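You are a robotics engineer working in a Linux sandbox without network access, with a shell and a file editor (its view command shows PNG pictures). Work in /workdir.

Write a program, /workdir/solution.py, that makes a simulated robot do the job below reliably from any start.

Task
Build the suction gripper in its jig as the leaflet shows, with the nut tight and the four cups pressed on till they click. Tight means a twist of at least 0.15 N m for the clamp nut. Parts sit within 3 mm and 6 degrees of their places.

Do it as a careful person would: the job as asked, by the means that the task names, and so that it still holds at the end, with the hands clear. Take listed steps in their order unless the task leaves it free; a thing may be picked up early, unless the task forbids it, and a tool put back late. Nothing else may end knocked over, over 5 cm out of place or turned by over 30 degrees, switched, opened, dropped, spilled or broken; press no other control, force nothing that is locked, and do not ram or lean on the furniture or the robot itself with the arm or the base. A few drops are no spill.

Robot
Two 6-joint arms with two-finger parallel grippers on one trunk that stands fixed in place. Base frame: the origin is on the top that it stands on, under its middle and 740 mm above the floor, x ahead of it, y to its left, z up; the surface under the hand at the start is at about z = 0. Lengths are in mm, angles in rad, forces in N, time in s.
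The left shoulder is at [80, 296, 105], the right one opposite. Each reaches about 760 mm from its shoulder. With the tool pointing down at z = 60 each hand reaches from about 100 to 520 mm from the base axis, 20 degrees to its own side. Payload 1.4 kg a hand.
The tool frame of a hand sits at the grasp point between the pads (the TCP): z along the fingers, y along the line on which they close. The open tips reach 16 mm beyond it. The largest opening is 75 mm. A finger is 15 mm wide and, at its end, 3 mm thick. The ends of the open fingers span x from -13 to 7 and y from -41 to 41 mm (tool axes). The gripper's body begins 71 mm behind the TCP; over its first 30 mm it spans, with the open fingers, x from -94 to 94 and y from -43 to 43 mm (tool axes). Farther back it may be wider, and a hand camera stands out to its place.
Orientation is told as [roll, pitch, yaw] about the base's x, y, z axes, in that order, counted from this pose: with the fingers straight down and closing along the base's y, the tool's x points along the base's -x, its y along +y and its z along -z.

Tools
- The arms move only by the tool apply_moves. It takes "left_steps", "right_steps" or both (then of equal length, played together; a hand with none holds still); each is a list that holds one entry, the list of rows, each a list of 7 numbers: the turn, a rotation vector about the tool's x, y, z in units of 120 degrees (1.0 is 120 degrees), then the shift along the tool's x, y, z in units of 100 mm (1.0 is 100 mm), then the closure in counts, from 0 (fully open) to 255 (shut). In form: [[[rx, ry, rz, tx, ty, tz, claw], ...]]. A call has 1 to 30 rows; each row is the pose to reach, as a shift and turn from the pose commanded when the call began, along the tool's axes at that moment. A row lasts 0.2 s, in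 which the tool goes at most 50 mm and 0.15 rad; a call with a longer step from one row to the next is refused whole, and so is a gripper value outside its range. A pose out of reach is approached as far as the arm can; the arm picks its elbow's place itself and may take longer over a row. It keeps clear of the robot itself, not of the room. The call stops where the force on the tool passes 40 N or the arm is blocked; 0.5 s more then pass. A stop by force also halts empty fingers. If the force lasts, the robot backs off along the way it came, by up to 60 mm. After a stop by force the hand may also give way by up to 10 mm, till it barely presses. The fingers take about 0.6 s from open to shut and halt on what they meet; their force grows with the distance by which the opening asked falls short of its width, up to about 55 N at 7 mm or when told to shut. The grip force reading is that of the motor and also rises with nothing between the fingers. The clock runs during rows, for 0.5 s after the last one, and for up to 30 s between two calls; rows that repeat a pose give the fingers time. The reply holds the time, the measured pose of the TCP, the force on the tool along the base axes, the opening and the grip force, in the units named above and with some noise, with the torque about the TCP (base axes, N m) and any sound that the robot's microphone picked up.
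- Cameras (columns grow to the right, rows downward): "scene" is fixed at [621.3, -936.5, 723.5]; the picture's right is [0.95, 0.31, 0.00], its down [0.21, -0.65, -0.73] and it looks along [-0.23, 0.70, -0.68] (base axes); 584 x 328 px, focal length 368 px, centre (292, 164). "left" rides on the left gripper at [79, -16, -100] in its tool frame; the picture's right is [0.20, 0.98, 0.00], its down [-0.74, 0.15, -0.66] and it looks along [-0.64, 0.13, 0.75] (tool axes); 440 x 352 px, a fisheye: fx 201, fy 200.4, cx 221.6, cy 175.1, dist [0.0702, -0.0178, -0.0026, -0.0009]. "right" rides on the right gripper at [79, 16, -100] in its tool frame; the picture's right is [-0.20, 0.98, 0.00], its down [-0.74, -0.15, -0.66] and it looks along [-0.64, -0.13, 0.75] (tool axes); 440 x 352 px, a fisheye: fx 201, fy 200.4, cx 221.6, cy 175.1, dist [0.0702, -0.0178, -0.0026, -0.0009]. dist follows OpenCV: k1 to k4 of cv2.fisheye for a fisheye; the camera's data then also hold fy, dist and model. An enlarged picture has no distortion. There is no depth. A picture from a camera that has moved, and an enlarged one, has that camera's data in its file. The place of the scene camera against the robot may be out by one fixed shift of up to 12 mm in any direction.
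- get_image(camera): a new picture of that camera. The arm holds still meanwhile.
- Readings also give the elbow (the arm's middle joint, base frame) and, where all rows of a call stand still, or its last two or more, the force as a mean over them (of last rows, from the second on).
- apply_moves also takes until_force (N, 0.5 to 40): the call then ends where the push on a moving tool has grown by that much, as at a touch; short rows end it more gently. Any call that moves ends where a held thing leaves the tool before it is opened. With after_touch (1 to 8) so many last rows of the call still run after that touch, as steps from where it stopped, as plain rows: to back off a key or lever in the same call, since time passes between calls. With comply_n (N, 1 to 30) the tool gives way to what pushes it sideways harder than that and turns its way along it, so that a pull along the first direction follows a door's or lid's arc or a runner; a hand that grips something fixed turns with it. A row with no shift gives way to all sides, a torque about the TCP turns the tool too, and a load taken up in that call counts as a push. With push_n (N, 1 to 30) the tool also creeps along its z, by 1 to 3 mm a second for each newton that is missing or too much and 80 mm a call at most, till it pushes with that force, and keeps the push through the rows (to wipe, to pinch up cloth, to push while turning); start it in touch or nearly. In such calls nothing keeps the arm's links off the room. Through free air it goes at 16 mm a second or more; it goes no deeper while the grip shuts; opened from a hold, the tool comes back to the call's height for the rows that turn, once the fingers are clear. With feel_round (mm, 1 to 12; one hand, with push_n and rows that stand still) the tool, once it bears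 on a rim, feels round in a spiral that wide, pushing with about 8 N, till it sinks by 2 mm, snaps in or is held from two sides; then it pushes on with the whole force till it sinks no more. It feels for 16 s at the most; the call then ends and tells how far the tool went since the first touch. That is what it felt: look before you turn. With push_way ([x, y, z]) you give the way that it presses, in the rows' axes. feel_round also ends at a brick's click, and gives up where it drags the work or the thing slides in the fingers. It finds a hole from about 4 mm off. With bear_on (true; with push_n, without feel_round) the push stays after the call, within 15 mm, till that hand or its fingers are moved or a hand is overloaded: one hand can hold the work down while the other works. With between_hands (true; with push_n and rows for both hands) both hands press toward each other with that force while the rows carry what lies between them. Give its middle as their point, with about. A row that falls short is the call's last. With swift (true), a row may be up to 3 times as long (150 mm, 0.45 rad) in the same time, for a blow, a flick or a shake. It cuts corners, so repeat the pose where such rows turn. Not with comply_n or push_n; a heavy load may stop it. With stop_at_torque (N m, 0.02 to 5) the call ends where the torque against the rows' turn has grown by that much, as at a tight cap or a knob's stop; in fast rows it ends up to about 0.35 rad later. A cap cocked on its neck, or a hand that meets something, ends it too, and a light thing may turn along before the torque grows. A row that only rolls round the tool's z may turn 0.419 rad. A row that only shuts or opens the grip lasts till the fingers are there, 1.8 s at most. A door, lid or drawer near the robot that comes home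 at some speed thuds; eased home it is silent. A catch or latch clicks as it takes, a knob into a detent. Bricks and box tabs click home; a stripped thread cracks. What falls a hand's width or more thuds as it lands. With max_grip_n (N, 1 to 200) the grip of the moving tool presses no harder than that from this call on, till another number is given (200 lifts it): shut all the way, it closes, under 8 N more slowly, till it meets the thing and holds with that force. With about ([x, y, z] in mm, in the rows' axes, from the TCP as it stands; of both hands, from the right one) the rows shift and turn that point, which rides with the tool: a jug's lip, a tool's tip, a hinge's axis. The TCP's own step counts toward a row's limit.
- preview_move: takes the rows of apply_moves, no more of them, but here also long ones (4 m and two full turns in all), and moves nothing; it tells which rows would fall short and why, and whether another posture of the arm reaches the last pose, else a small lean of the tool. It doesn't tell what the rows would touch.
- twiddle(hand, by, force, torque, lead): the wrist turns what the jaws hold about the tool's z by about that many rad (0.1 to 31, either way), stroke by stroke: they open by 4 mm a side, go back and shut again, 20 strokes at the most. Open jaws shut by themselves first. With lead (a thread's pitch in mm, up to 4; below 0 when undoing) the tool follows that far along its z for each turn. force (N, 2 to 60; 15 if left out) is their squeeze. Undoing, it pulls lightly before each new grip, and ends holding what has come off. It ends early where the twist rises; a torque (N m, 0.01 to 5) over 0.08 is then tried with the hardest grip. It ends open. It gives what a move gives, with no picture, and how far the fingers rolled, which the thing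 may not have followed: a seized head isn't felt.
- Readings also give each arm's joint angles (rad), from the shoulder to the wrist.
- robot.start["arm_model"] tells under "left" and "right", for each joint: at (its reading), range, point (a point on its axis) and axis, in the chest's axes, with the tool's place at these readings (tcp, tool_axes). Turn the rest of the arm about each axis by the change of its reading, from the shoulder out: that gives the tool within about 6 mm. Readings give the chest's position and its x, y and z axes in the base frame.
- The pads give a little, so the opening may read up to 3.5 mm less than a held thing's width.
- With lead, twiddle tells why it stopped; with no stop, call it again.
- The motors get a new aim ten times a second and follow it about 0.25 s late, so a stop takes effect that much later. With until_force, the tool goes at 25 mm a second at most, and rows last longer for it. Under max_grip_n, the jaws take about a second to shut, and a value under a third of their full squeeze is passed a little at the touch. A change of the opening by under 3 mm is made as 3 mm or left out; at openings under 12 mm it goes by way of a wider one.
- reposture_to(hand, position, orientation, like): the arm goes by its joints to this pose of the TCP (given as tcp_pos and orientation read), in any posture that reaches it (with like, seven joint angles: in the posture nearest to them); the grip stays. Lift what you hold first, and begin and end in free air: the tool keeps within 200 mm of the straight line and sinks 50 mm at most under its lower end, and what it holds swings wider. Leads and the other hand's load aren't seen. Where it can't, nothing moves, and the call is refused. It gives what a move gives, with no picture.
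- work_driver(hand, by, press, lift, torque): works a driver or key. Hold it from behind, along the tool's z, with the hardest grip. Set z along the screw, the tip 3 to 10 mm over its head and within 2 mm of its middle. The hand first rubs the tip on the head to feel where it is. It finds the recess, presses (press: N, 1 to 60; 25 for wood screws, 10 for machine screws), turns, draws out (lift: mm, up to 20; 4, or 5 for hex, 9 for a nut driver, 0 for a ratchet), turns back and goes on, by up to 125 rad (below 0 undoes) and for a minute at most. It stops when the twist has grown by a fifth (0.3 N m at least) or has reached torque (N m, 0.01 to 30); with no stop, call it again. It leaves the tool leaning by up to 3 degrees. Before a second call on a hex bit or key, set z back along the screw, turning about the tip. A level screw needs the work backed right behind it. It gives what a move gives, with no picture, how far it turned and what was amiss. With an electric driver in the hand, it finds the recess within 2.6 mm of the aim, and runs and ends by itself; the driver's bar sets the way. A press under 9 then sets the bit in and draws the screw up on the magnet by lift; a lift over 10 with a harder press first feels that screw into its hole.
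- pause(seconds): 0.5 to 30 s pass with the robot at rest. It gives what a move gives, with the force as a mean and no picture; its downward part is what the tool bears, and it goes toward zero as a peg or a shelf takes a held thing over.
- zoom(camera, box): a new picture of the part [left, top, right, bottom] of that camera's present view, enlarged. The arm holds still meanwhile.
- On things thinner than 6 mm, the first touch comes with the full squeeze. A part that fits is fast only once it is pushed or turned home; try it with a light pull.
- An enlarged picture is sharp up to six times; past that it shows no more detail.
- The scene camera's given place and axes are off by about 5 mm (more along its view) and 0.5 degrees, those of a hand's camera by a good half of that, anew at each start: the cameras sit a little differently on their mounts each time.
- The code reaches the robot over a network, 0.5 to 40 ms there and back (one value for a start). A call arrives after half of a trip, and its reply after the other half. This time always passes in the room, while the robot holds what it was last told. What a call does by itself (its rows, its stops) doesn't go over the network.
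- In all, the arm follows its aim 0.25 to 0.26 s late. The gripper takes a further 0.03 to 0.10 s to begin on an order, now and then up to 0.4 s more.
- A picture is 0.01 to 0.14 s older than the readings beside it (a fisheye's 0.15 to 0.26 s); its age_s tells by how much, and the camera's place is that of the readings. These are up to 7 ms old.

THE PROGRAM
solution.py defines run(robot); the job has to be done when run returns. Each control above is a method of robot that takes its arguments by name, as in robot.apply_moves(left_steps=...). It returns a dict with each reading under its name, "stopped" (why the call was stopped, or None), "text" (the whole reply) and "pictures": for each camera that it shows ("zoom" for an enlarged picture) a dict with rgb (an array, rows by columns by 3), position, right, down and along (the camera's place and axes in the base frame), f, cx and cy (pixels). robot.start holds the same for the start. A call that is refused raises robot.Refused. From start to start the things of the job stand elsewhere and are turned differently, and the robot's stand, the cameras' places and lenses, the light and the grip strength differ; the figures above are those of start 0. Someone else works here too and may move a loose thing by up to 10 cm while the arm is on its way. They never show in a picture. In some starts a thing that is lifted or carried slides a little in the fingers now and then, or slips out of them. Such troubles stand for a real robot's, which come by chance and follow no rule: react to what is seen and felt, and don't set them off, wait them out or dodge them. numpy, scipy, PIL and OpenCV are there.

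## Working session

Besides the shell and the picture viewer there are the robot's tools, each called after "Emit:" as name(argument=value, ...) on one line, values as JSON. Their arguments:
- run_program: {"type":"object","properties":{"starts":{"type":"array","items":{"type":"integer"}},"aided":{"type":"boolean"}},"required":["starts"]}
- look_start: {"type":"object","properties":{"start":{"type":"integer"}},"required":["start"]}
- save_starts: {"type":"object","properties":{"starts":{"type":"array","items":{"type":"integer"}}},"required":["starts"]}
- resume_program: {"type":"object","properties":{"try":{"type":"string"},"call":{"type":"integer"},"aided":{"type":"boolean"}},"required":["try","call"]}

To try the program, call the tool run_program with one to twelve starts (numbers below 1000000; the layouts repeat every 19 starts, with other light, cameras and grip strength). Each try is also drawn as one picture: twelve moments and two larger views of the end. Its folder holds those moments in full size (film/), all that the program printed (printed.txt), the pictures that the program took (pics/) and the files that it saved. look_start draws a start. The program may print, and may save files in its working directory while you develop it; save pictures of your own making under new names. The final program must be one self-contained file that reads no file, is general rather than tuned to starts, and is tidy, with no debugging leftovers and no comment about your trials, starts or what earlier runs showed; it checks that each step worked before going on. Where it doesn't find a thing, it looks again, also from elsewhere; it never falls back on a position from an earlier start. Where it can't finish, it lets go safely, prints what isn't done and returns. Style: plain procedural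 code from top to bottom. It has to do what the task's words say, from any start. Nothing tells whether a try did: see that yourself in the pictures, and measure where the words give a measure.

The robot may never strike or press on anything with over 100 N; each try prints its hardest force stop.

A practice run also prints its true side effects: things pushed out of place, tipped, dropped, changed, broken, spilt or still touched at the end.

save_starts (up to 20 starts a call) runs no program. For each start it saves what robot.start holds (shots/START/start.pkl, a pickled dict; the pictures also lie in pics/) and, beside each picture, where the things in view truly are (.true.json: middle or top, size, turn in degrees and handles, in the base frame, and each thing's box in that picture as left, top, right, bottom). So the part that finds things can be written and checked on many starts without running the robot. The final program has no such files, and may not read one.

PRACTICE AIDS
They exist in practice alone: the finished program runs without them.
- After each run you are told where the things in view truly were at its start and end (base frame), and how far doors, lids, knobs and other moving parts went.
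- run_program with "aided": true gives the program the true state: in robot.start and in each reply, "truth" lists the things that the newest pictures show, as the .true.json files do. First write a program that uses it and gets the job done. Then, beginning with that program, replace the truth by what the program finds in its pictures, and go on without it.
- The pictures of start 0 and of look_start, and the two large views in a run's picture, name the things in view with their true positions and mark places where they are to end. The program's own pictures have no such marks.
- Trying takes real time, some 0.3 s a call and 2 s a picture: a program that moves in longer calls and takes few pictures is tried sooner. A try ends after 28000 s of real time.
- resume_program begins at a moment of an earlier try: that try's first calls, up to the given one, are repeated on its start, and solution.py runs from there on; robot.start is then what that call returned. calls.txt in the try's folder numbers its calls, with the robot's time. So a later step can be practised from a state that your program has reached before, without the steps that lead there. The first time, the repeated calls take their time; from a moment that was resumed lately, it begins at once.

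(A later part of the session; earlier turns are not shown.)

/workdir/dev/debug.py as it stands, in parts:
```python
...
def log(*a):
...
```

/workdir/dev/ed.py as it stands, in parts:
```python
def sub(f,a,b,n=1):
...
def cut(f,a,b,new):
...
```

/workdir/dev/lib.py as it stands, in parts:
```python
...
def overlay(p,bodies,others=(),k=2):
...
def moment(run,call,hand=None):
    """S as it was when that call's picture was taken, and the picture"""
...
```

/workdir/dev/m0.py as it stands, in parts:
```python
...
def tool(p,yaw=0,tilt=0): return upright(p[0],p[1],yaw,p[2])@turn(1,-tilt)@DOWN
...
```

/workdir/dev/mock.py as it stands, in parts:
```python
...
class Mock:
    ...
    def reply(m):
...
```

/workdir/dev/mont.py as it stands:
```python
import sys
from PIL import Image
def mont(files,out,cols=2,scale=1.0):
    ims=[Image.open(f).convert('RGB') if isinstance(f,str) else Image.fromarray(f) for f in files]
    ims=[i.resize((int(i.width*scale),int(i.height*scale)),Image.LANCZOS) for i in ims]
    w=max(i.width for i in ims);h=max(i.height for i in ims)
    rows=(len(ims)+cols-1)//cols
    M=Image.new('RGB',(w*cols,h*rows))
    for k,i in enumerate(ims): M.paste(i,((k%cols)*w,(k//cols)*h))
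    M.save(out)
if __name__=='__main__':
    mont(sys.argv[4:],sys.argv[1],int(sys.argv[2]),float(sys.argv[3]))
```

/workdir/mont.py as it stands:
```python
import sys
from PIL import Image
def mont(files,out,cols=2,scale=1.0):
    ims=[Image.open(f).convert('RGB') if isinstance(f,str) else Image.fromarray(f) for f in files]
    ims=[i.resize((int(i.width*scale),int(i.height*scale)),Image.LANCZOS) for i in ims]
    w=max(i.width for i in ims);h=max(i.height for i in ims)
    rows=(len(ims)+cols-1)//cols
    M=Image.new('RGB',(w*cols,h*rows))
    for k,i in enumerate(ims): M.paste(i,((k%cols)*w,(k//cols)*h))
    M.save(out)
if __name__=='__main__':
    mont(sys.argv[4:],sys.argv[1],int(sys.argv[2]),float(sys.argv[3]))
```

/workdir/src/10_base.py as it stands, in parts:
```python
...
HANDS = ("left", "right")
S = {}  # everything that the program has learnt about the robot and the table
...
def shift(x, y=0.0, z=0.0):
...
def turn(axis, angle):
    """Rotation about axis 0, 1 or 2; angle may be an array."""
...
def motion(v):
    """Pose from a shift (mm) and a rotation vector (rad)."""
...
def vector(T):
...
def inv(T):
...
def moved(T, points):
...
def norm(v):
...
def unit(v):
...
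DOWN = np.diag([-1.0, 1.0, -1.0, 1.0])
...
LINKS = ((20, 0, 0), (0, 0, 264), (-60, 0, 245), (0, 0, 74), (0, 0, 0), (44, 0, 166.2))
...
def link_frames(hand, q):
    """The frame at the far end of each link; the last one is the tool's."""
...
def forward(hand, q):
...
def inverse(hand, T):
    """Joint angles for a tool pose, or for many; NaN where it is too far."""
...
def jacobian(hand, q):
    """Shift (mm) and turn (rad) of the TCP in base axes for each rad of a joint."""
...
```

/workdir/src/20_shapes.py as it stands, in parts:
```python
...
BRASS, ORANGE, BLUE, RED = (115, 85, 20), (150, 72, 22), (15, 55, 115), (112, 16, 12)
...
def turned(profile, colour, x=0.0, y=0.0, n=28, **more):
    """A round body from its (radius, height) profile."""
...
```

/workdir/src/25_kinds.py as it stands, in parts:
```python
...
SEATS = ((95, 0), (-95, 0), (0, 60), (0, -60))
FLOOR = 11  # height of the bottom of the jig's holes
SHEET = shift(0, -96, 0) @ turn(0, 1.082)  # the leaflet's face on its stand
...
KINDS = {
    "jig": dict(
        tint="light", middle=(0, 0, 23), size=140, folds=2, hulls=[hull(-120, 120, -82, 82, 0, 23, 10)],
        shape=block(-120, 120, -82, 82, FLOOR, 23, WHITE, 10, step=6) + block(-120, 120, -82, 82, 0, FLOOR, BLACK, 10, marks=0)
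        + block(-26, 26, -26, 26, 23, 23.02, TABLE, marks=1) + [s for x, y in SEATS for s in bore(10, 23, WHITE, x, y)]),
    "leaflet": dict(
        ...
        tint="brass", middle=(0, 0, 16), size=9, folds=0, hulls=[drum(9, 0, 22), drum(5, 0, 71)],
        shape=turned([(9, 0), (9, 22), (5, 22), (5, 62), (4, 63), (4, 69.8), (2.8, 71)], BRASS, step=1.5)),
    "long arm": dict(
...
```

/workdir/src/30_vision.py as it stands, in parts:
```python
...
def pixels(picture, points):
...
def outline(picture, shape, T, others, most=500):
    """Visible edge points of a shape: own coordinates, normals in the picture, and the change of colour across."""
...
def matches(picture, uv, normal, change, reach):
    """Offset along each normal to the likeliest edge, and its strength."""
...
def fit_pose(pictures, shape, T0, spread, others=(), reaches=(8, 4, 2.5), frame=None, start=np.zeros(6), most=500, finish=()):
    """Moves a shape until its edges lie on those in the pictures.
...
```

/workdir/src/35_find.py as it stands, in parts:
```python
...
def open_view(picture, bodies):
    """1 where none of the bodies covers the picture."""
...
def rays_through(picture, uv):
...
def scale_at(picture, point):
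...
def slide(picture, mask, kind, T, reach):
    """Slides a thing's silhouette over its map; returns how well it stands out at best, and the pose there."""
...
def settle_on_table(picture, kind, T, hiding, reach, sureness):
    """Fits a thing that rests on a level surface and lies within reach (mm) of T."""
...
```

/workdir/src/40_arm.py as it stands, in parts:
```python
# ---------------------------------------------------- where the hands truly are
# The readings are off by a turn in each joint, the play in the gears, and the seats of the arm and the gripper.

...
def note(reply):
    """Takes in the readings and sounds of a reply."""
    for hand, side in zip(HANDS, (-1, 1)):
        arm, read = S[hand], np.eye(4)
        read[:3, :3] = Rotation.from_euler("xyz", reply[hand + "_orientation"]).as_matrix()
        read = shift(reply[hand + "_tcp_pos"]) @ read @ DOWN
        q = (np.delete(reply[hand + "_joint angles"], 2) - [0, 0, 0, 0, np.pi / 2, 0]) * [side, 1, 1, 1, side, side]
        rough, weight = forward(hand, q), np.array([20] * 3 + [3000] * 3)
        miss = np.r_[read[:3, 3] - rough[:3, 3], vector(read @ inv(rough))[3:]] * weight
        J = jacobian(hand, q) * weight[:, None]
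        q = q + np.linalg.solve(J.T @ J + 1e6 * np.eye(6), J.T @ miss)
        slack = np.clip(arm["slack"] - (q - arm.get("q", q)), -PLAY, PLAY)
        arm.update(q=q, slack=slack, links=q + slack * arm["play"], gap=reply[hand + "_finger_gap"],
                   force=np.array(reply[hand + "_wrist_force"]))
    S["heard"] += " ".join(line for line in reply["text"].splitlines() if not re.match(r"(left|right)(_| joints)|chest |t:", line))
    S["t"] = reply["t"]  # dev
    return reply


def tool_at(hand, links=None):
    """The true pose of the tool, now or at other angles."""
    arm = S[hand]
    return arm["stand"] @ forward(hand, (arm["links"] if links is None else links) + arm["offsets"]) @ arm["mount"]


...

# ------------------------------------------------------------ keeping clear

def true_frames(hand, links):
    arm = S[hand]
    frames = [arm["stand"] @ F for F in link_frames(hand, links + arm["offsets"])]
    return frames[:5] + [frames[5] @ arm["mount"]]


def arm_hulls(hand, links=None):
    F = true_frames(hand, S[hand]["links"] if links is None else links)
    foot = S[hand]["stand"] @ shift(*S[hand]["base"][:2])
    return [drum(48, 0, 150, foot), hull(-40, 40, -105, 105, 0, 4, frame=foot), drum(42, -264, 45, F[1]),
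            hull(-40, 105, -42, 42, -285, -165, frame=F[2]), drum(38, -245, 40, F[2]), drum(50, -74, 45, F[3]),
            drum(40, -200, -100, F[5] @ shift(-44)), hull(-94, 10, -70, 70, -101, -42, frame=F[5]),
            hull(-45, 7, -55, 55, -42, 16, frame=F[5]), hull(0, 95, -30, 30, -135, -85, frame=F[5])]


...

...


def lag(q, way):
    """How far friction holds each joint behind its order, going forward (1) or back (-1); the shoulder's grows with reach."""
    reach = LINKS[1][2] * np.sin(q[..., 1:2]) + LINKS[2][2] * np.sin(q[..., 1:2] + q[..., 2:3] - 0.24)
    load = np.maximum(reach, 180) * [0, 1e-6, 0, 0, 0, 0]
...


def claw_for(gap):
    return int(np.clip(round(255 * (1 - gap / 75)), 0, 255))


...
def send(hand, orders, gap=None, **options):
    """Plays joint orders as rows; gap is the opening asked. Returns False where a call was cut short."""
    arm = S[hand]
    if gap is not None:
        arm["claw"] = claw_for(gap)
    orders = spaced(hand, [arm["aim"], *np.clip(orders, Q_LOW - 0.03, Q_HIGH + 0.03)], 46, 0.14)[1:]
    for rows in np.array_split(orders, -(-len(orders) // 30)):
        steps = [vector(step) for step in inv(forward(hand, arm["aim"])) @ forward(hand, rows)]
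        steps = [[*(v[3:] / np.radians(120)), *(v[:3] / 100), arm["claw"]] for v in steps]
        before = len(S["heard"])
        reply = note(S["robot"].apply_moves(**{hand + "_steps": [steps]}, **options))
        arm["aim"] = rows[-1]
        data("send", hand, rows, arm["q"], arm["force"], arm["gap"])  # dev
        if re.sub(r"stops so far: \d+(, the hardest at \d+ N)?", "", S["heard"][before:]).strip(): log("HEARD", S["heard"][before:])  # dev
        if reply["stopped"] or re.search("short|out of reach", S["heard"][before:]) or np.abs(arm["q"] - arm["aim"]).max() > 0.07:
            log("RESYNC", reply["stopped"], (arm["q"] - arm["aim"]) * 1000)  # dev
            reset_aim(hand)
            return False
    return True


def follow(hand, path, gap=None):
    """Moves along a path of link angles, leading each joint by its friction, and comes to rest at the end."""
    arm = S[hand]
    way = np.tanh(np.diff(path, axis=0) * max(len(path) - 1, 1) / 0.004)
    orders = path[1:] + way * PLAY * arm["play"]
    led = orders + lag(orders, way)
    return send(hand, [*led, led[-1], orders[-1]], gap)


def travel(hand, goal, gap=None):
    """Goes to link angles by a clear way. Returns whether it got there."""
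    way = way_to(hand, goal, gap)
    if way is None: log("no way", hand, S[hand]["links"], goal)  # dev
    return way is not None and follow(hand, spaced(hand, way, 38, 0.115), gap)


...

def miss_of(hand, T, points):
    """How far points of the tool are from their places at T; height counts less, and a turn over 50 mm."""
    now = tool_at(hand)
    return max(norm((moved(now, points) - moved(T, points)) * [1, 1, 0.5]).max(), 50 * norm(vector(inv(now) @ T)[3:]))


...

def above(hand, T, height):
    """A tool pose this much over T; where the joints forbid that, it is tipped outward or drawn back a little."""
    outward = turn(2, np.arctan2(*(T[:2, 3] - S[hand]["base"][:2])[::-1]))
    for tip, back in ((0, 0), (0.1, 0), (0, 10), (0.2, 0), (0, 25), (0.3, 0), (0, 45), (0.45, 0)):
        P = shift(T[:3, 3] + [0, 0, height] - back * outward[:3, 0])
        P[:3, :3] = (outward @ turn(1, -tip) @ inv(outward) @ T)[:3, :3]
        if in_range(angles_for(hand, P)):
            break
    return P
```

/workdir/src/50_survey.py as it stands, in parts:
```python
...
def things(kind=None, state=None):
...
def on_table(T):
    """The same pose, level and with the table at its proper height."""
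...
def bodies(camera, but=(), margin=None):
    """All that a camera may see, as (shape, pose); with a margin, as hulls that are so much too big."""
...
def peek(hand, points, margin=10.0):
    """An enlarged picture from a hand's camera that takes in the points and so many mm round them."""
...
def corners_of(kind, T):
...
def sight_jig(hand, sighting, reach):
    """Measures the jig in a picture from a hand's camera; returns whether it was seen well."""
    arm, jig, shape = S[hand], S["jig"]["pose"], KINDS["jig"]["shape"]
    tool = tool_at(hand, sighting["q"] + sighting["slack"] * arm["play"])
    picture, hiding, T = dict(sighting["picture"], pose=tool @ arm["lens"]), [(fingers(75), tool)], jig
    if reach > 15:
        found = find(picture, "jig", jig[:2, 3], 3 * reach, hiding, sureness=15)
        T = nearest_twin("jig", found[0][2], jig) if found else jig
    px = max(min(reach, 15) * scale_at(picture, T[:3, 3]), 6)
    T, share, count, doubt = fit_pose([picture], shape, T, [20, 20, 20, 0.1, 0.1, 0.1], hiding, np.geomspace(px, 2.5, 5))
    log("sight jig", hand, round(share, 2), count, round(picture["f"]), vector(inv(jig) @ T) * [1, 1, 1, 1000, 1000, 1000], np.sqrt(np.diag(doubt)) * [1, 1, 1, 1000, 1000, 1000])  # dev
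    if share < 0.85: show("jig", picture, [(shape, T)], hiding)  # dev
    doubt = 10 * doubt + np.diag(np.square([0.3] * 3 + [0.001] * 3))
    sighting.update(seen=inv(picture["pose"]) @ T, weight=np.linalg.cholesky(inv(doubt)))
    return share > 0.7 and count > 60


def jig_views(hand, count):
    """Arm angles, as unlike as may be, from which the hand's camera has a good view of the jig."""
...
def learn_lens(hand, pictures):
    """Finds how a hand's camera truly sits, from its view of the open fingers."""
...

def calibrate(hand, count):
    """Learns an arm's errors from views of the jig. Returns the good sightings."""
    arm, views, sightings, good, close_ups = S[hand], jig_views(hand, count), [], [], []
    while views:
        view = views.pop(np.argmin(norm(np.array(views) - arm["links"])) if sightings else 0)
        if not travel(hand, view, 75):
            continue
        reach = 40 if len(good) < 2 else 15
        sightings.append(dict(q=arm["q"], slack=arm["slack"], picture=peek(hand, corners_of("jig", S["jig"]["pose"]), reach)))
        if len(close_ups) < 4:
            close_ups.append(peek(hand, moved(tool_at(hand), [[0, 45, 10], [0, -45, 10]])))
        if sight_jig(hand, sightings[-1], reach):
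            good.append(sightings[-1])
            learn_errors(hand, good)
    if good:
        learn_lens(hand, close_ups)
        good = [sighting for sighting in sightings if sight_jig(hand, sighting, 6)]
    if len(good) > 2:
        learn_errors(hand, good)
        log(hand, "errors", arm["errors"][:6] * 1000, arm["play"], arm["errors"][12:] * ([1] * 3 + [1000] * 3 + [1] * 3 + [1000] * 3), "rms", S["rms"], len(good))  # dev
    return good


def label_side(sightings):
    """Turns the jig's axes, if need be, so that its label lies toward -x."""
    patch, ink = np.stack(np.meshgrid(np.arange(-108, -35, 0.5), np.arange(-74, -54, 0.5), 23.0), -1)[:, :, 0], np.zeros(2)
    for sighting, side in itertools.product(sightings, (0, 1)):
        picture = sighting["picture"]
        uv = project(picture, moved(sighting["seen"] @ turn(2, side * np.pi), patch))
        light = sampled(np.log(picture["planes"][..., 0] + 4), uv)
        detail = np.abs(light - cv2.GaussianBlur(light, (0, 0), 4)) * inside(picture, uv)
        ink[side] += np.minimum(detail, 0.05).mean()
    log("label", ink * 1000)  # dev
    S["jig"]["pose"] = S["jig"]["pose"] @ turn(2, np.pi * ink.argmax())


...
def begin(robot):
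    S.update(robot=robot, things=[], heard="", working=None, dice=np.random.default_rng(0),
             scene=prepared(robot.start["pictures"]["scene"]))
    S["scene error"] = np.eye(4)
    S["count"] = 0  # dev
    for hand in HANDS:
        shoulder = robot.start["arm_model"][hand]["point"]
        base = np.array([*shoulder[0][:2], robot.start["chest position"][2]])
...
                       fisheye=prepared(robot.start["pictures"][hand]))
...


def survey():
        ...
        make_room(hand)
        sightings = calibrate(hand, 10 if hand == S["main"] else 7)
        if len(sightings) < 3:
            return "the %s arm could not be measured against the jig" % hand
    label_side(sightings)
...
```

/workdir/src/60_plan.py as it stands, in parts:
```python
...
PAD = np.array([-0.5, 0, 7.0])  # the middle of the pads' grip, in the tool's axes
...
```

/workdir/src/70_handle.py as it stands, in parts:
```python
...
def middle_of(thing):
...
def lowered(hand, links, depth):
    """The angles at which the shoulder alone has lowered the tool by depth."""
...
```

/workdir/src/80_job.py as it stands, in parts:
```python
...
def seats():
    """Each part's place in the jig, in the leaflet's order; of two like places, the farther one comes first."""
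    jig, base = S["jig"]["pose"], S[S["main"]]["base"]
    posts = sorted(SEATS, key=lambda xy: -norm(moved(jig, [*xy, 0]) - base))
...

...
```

View /tmp/a.png

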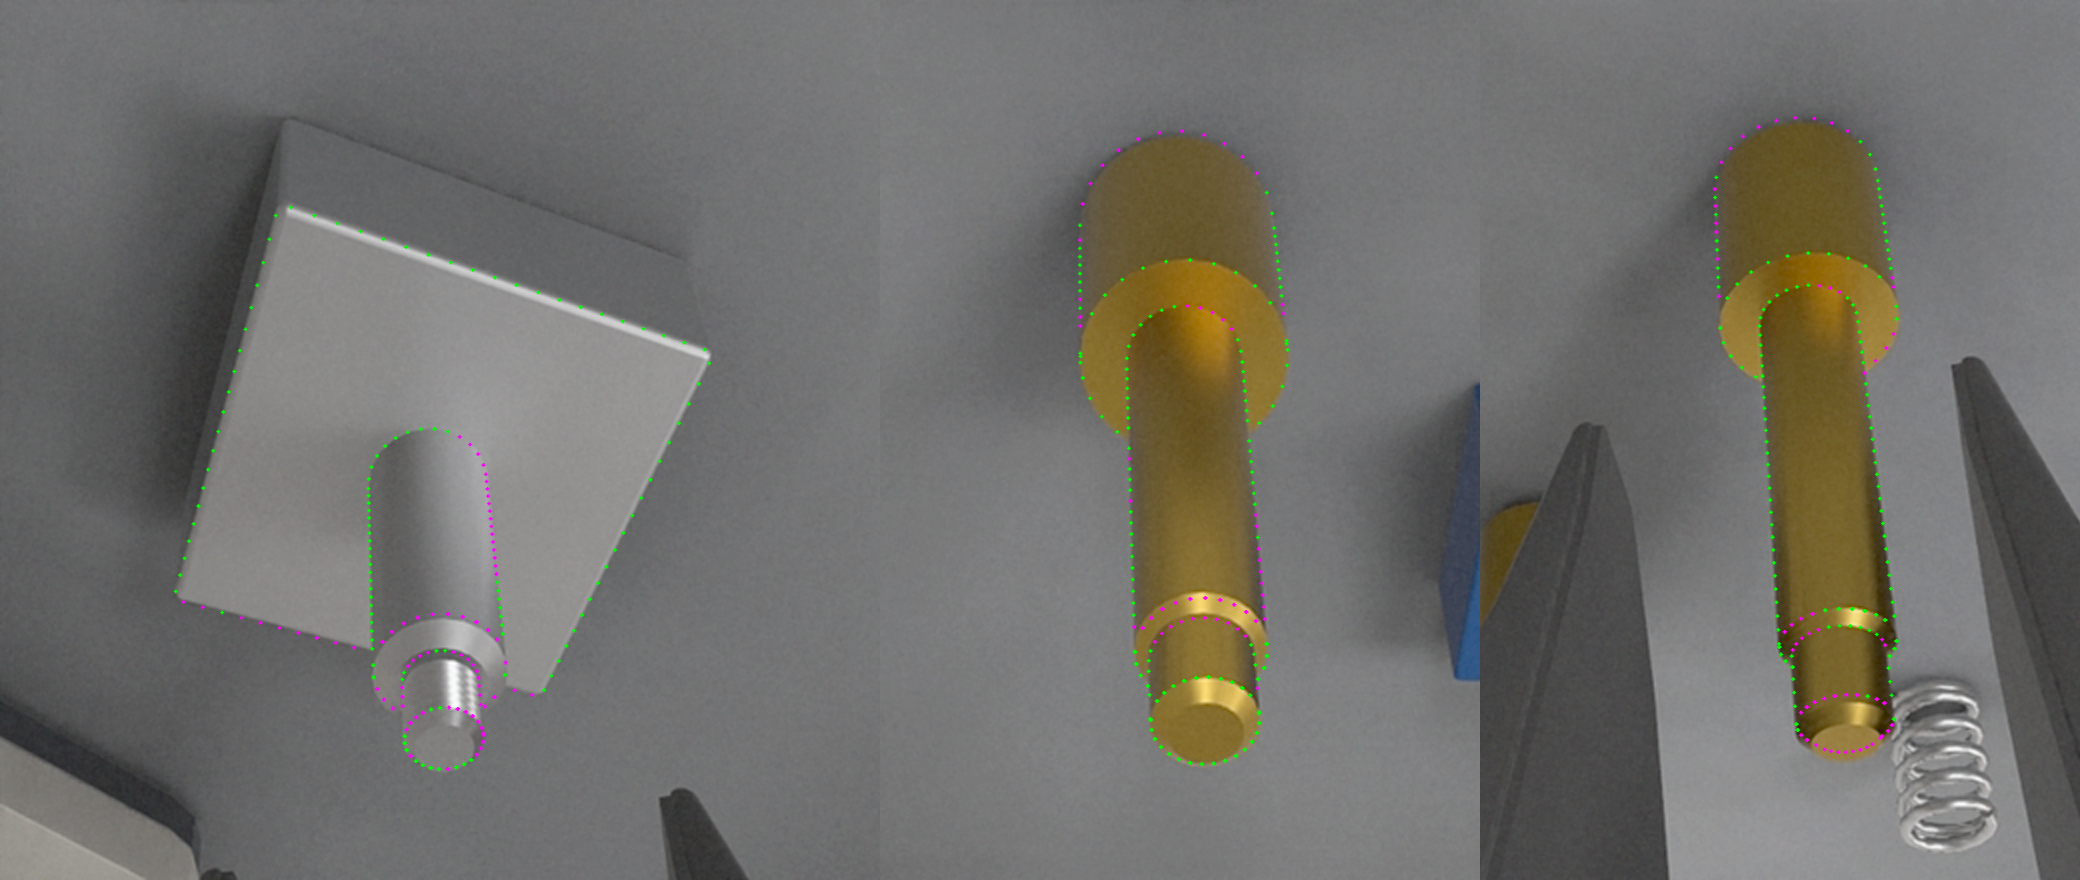

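```bash
cd /workdir; cat >> dev/lib.py <<'EOF'
from scipy.spatial import cKDTree
def fit_dims(make,x0,sd,views,reaches=(6,5,4,3,3,2.5)):
    """views: [picture, T, hiding, spread]; refines T in place, returns params"""
    x=np.array(x0,float); sd=np.ones(len(x))*sd; x0=x.copy()
    for reach in reaches:
        sh=make(*x); E=np.vstack([s['edges'] for s in sh])[:,:3]; tree=cKDTree(E)
        dE=[]
        for i in range(len(x)):
            y=x.copy(); y[i]+=1e-5; dE.append((np.vstack([s['edges'] for s in make(*y)])[:,:3]-E)/1e-5)
        H=np.diag(1/sd**2); g=(x-x0)/sd**2; tot=[]
        for v in views:
            p,T,hid,spread=v
            T=v[1]=fit_pose([p],sh,T,spread,hid,(),finish=(reach,))[0]
            pts,n,_=outline(p,sh,T,hid); uv=pixels(p,moved(T,pts)); off,st=matches(p,uv,n,None,reach); idx=tree.query(pts)[1]
            Jx=np.array([np.sum((pixels(p,moved(T,pts+0.01*d[idx]))-uv)*n,1)/0.01 for d in dE])
            Jp=np.array([np.sum((pixels(p,moved(T@motion(e),pts))-uv)*n,1)/e.sum() for e in np.diag([.01]*3+[1e-4]*3)])
            w=np.clip((st-1)/3,0,1)/(1+(off/(0.35*reach))**2)**2
            A=np.linalg.inv((Jp*w)@Jp.T+np.diag(1/np.square(spread))); B=(Jx*w)@Jp.T
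            H+=(Jx*w)@Jx.T-B@A@B.T; g+=(Jx*w)@-off-B@A@((Jp*w)@-off); tot.append(((abs(off)<1.2)&(st>1.8)).mean())
        x=x-np.linalg.solve(H,g)
    print('dims',x.round(2).tolist(),'+-',np.sqrt(np.diag(np.linalg.inv(H))).round(2).tolist(),'share',np.round(tot,2))
    return x
def loose_view(run,call):
    p=moment(run,call); hand=S['working']; axis=rays_through(p,np.array(p['size'])/2.)
    th=min(things(state='loose'),key=lambda t:-unit(middle_of(t)-p['pose'][:3,3])@axis); kind=th['kind']
    hiding=bodies(hand,but=[th])
    T=on_table(settle_on_table(p,kind,slide(p,open_view(p,hiding),kind,th['pose'],15)[1],hiding,3,1)[0]); px=scale_at(p,T[:3,3])
    T=fit_pose([p],KINDS[kind]['shape'],T,[4,4,4,.004,.004,.05],hiding,(1.5*px,),shift(moved(T,KINDS[kind]['middle'])),finish=np.geomspace(1.2*px,2.5,4))[0]
    return kind,[p,T,hiding,[3,3,3,.002,.002,.02]]
def held_view(run,call):
    p=moment(run,call); hand=S['working']; arm=S[hand]; tool=tool_at(hand); kind=arm['load']['kind']; hiding=bodies(hand,but=[arm['load']])
    T=fit_pose([p],KINDS[kind]['shape'],tool@arm['grip'],[5,1,5,.015,.04,.02],hiding,(),tool@shift(PAD),finish=(12,8,5,3,2.5))[0]
    return kind,[p,T,hiding,[3,3,3,.02,.02,.02]]
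EOF
grep -B0 "relocate \(hub\|stem\).* [0-9][0-9][0-9][0-9]*$" runs/016_start{7,0}/log.txt runs/015_start*/log.txt | awk '$NF>500{print $1,$4,$6,$NF}' | tr '\n' ';'
cat > /tmp/f7.py <<'EOF'
exec(open('/workdir/dev/lib.py').read())
V=[loose_view('016_start3',c) for c in (107,129,154,176)]+[loose_view('021_start3',c) for c in (154,155,160)]+[held_view('022_start3',c) for c in (164,172,180,200,220)]+[held_view('021_start3',c) for c in (162,170,174,176)]
V=[v for k,v in V if k=='stem']
make=lambda c0,z1,r1,z2,z3,r2,z4,r3,z5: turned([(9-c0,0),(9,c0),(9,z1),(r1,z1),(r1,z2),(r2,z3),(r2,z4),(r3,z5)],BRASS,step=1.5)
x=fit_dims(make,[.8,22,5,62,63,4,69.8,2.8,71],[.5,.5,.2,1,1,.2,1,.5,.2],V)
Image.fromarray(np.hstack([overlay(v[0],[(make(*x),v[1])],v[2],2)[:,140:740] for v in (V[1],V[6],V[-1])])).save('/tmp/a.png')
EOF
python3 /tmp/f7.py
```

```text
runs/016_start7/log.txt: #87 hub 549;runs/016_start7/log.txt: #92 hub 768;runs/016_start7/log.txt: #115 stem 1080;runs/016_start7/log.txt: #160 stem 1196;runs/016_start0/log.txt: #72 hub 713;dims [0.81, 21.83, 5.0, 61.38, 62.42, 4.0, 69.89, 2.89, 71.07] +- [0.21, 0.19, 0.01, 0.18, 0.18, 0.01, 0.18, 0.15, 0.17] share [0.91 0.91 0.88 0.92 0.92 0.94 0.88 0.87 0.93 0.81 0.85 0.89 0.83 0.86 0.86 0.86]
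```

```bash
cd /workdir; cat > /tmp/e1.py <<'EOF'
exec(open('/workdir/dev/ed.py').read())
f='src/40_arm.py'
cut(f,'# The readings are off','# ------------------------------------------------------------ keeping clear','''# The readings are off by a turn in each joint, the sag of the shoulder, and the seats of the arm and the gripper.

SAG = 1.8e-5  # rad for each mm of reach
DOUBT = np.r_[[0.06] * 6, 0.5, 20, 20, 6, 0.008, 0.008, 0.02, [8] * 3, [0.01] * 3]
SHOULDER = np.array([0, 1, 0, 0, 0, 0])


def note(reply):
    """Takes in the readings and sounds of a reply."""
    for hand, side in zip(HANDS, (-1, 1)):
        read = np.eye(4)
        read[:3, :3] = Rotation.from_euler("xyz", reply[hand + "_orientation"]).as_matrix()
        read = shift(reply[hand + "_tcp_pos"]) @ read @ DOWN
        q = (np.delete(reply[hand + "_joint angles"], 2) - [0, 0, 0, 0, np.pi / 2, 0]) * [side, 1, 1, 1, side, side]
        rough, weight = forward(hand, q), np.array([20] * 3 + [3000] * 3)
        miss = np.r_[read[:3, 3] - rough[:3, 3], vector(read @ inv(rough))[3:]] * weight
        J = jacobian(hand, q) * weight[:, None]
        S[hand].update(q=q + np.linalg.solve(J.T @ J + 1e6 * np.eye(6), J.T @ miss), gap=reply[hand + "_finger_gap"],
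                       force=np.array(reply[hand + "_wrist_force"]), torque=np.array(reply[hand + "_ft_torque"]))
    S["heard"] += " ".join(line for line in reply["text"].splitlines() if not re.match(r"(left|right)(_| joints)|chest |t:", line))
    S["t"] = reply["t"]  # dev
    return reply


def reach_of(q):
    """How far out the wrist is; the shoulder's load grows with it."""
    return LINKS[1][2] * np.sin(q[..., 1:2]) + LINKS[2][2] * np.sin(q[..., 1:2] + q[..., 2:3] - 0.24)


def true_frames(hand, q=None):
    arm = S[hand]
    q = (arm["q"] if q is None else q) + arm["offsets"]
    frames = [arm["stand"] @ F for F in link_frames(hand, q + arm["sag"] * reach_of(q))]
    return frames[:5] + [frames[5] @ arm["mount"]]


def tool_at(hand, q=None):
    """The true pose of the tool, now or at other angles."""
    return true_frames(hand, q)[5]


def angles_for(hand, T):
    arm = S[hand]
    q = inverse(hand, inv(arm["stand"]) @ T @ inv(arm["mount"]))
    return q - arm["sag"] * reach_of(q) - arm["offsets"]


def adopt(hand, errors):
    arm = S[hand]
    arm.update(errors=errors, offsets=errors[:6], sag=SAG * (1 + errors[6]) * SHOULDER,
               stand=shift(arm["base"]) @ motion(errors[7:13]) @ shift(-arm["base"]),
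               mount=arm["told lens"] @ motion(errors[13:]) @ inv(arm["lens"]))


def learn_errors(hand):
    """Fits an arm's errors to its sightings of the jig, and to the heights at which it saw parts stand."""
    arm = S[hand]
    q, seen, weights = (np.array([s[key] for s in arm["sightings"]]) for key in ("q", "seen", "weight"))
    levels = np.reshape(arm["levels"], (-1, 9))

    def misses(errors):
        adopt(hand, errors)
        off = inv(S["jig"]["pose"]) @ tool_at(hand, q) @ arm["lens"] @ seen
        off = np.c_[off[:, :3, 3], Rotation.from_matrix(off[:, :3, :3]).as_rotvec()]
        up = (tool_at(hand, levels[:, :6]) @ arm["lens"])[:, 2]
        heights = np.sum(up[:, :3] * levels[:, 6:], 1) + up[:, 3]
        return np.r_[np.einsum("nij,ni->nj", weights, off).ravel(), heights / 0.8, errors / DOUBT]

    adopt(hand, least_squares(misses, arm["errors"], x_scale=DOUBT, loss="soft_l1", f_scale=2, max_nfev=25).x)
    S["rms"] = misses(arm["errors"])[:-19].std()  # dev


''')
cut(f,'def true_frames(hand, links)','def arm_hulls','')
sub(f,'''def arm_hulls(hand, links=None):
    F = true_frames(hand, S[hand]["links"] if links is None else links)''','''def arm_hulls(hand, q=None):
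    F = true_frames(hand, q)''')
cut(f,'FRICTION = ','def claw_for','''FRICTION = np.array([[9, 0, 14, 20, 17, 14], [9, 0, 20, 23, 17, 14]]) / 1000


def lag(q, way):
    """How far friction holds each joint behind its order, going forward (1) or back (-1)."""
    load = np.maximum(reach_of(q), 180) * SHOULDER / 1e6
    return way * np.where(way > 0, FRICTION[0] + 65 * load, FRICTION[1] + 90 * load)


''')
cut(f,'def follow','def travel','''def follow(hand, path, gap=None):
    """Moves along a path of joint angles, leading each joint by its friction, and comes to rest at the end."""
    led = path[1:] + lag(path[1:], np.tanh(np.diff(path, axis=0) * max(len(path) - 1, 1) / 0.004))
    return send(hand, [*led, led[-1], path[-1]], gap)


''')
cut(f,'def miss_of','def above','''def lowered(hand, q, depth):
    """The angles at which the shoulder alone has lowered the tool by depth."""
    return q - depth * SHOULDER / jacobian(hand, q)[2, 1]


def sink(hand, depth):
    """Lowers the tool by the shoulder alone, so that no other joint slips."""
    q = S[hand]["q"]
    path = np.linspace(q, lowered(hand, q, depth), 2 + int(abs(depth) / 3))[1:]
    led = path + lag(path, SHOULDER * np.sign(depth))
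    return send(hand, [*led, led[-1], path[-1]])


def miss_of(hand, T, points):
    """How far points of the tool will be from their places at T, once it has sunk to that height."""
    drop = tool_at(hand)[2, 3] - T[2, 3]
    then = tool_at(hand, lowered(hand, S[hand]["q"], drop))
    return max(norm(moved(then, points) - moved(T, points))[..., None].max(), 25 * norm(vector(inv(then) @ T)[3:]))


def settle(hand, T, height, tolerance, points, rounds=5):
    """Brings the tool to where it has only to sink by height to be at T. Returns how far it will miss.

    It makes the same short descent again and again and corrects its aim each time.
    All joints turn in that descent, so none sticks, and it ends nearly alike each time.
    """
    arm, goal = S[hand], angles_for(hand, T)
    if np.isnan(goal).any():
        return np.inf
    goal, run = lowered(hand, goal, -height), np.array([0.016, 0.03, 0.016, 0, 0, 0.025])
    J = jacobian(hand, goal)[:2]
    run[3:5] = np.clip(np.linalg.lstsq(J[:, 3:5], -J @ run, rcond=None)[0], -0.05, 0.05)
    trace = []  # dev
    for attempt in range(rounds):
        end = goal + arm["bias"]
        back, ramp = end - run + lag(end, -np.sign(run)), np.linspace(end - run, end, 6) + lag(end, np.sign(run))
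        send(hand, [(arm["q"] + 2 * back) / 3, back, *ramp, ramp[-1], end])
        arm["bias"] = np.clip(arm["bias"] + (goal - arm["q"]) * max(0.8 - 0.2 * attempt, 0.45), -0.02, 0.02)
        trace.append(round(float(miss_of(hand, T, points)), 1))  # dev
        if miss_of(hand, T, points) < tolerance * (1 + 0.15 * attempt):
            break
    log("   settle", trace, arm["bias"] * 1000)  # dev
    return miss_of(hand, T, points)


''')
sub(f,'miss_of(hand, T, points)','miss_of(hand, T, points)')
sub(f,'moved(T, points))[..., None].max()','moved(T, points)).max()')
sub(f,'''        if reply["stopped"] or re.search''','''        if "commanded pose is now the measured one" in S["heard"][before:]:
            arm["aim"] = arm["q"]
            return False
        if reply["stopped"] or re.search''')
for g in ('src/40_arm.py','src/50_survey.py','src/60_plan.py','src/70_handle.py'):
    t=open('/workdir/'+g).read().replace('["links"]','["q"]').replace('link angles','joint angles'); open('/workdir/'+g,'w').write(t)
f='src/50_survey.py'
sub(f,'''tool_at(hand, sighting["q"] + sighting["slack"] * arm["play"])''','tool_at(hand, sighting["q"])')
sub(f,'doubt = 10 * doubt + np.diag(np.square([0.3] * 3 + [0.001] * 3))','doubt = 2 * doubt + np.diag(np.square([0.5, 0.5, 0.3, 0.001, 0.001, 0.002]))')
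cut(f,'def calibrate','def label_side','''def calibrate(hand, count):
    """Learns an arm's errors from views of the jig. Returns whether there were enough."""
    arm, views, sightings, close_ups = S[hand], jig_views(hand, count), [], []
    while views:
        view = views.pop(np.argmin(norm(np.array(views) - arm["q"])) if sightings else 0)
        if not travel(hand, view, 75):
            continue
        reach = 40 if len(arm["sightings"]) < 2 else 15
        sightings.append(dict(q=arm["q"], picture=peek(hand, corners_of("jig", S["jig"]["pose"]), reach)))
        if len(close_ups) < 4:
            close_ups.append(peek(hand, moved(tool_at(hand), [[0, 45, 10], [0, -45, 10]])))
        if sight_jig(hand, sightings[-1], reach):
            arm["sightings"].append(sightings[-1])
            learn_errors(hand)
    if arm["sightings"]:
        learn_lens(hand, close_ups)
        arm["sightings"] = [sighting for sighting in sightings if sight_jig(hand, sighting, 6)]
    if len(arm["sightings"]) < 3:
        return False
    learn_errors(hand)
    log(hand, "errors", arm["errors"][:6] * 1000, arm["errors"][6:] * ([1] * 4 + [1000] * 3 + [1] * 3 + [1000] * 3), "rms", S["rms"], len(arm["sightings"]))  # dev
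    return True


''')
sub(f,'''def label_side(sightings):''','''def label_side():''')
sub(f,'''    for sighting, side in itertools.product(sightings, (0, 1)):
        picture = sighting["picture"]''','''    sightings = [sighting for hand in HANDS for sighting in S[hand]["sightings"]]
    for sighting, side in itertools.product(sightings, (0, 1)):
        picture = sighting["picture"]''')
sub(f,'''    S["jig"]["pose"] = S["jig"]["pose"] @ turn(2, np.pi * ink.argmax())
''','''    for sighting in sightings:
        del sighting["picture"]
    S["front"] = S["jig"]["pose"] @ turn(2, np.pi * ink.argmax())
''')
sub(f,'"""Turns the jig\'s axes, if need be, so that its label lies toward -x."""','"""Finds the jig\'s axes as the leaflet has them, with the label toward -x."""')
sub(f,'S[hand] = dict(base=base, slack=np.zeros(6), play=np.ones(6), bias=np.zeros(6), claw=0, load=None,','S[hand] = dict(base=base, bias=np.zeros(6), claw=0, load=None, sightings=[], levels=[],')
sub(f,'''        sightings = calibrate(hand, 10 if hand == S["main"] else 7)
        if len(sightings) < 3:
''','''        if not calibrate(hand, 10 if hand == S["main"] else 7):
''')
sub(f,'label_side(sightings)\n','label_side()\n')
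sub('src/80_job.py','jig, base = S["jig"]["pose"], S','jig, base = S["front"], S')
sub('src/25_kinds.py','[(9, 0), (9, 22), (5, 22), (5, 62), (4, 63), (4, 69.8), (2.8, 71)]','[(8.2, 0), (9, 0.8), (9, 21.9), (5, 21.9), (5, 61.4), (4, 62.4), (4, 69.9), (2.9, 71)]')
sub('src/25_kinds.py','FLOOR = 11 ','FLOOR = 10.5 ')
EOF
python3 /tmp/e1.py; grep -n "slack\|PLAY\|\"play\"\|LAG\|LEVERS" src/*.py dev/mock.py
```

```text
(no output)
```

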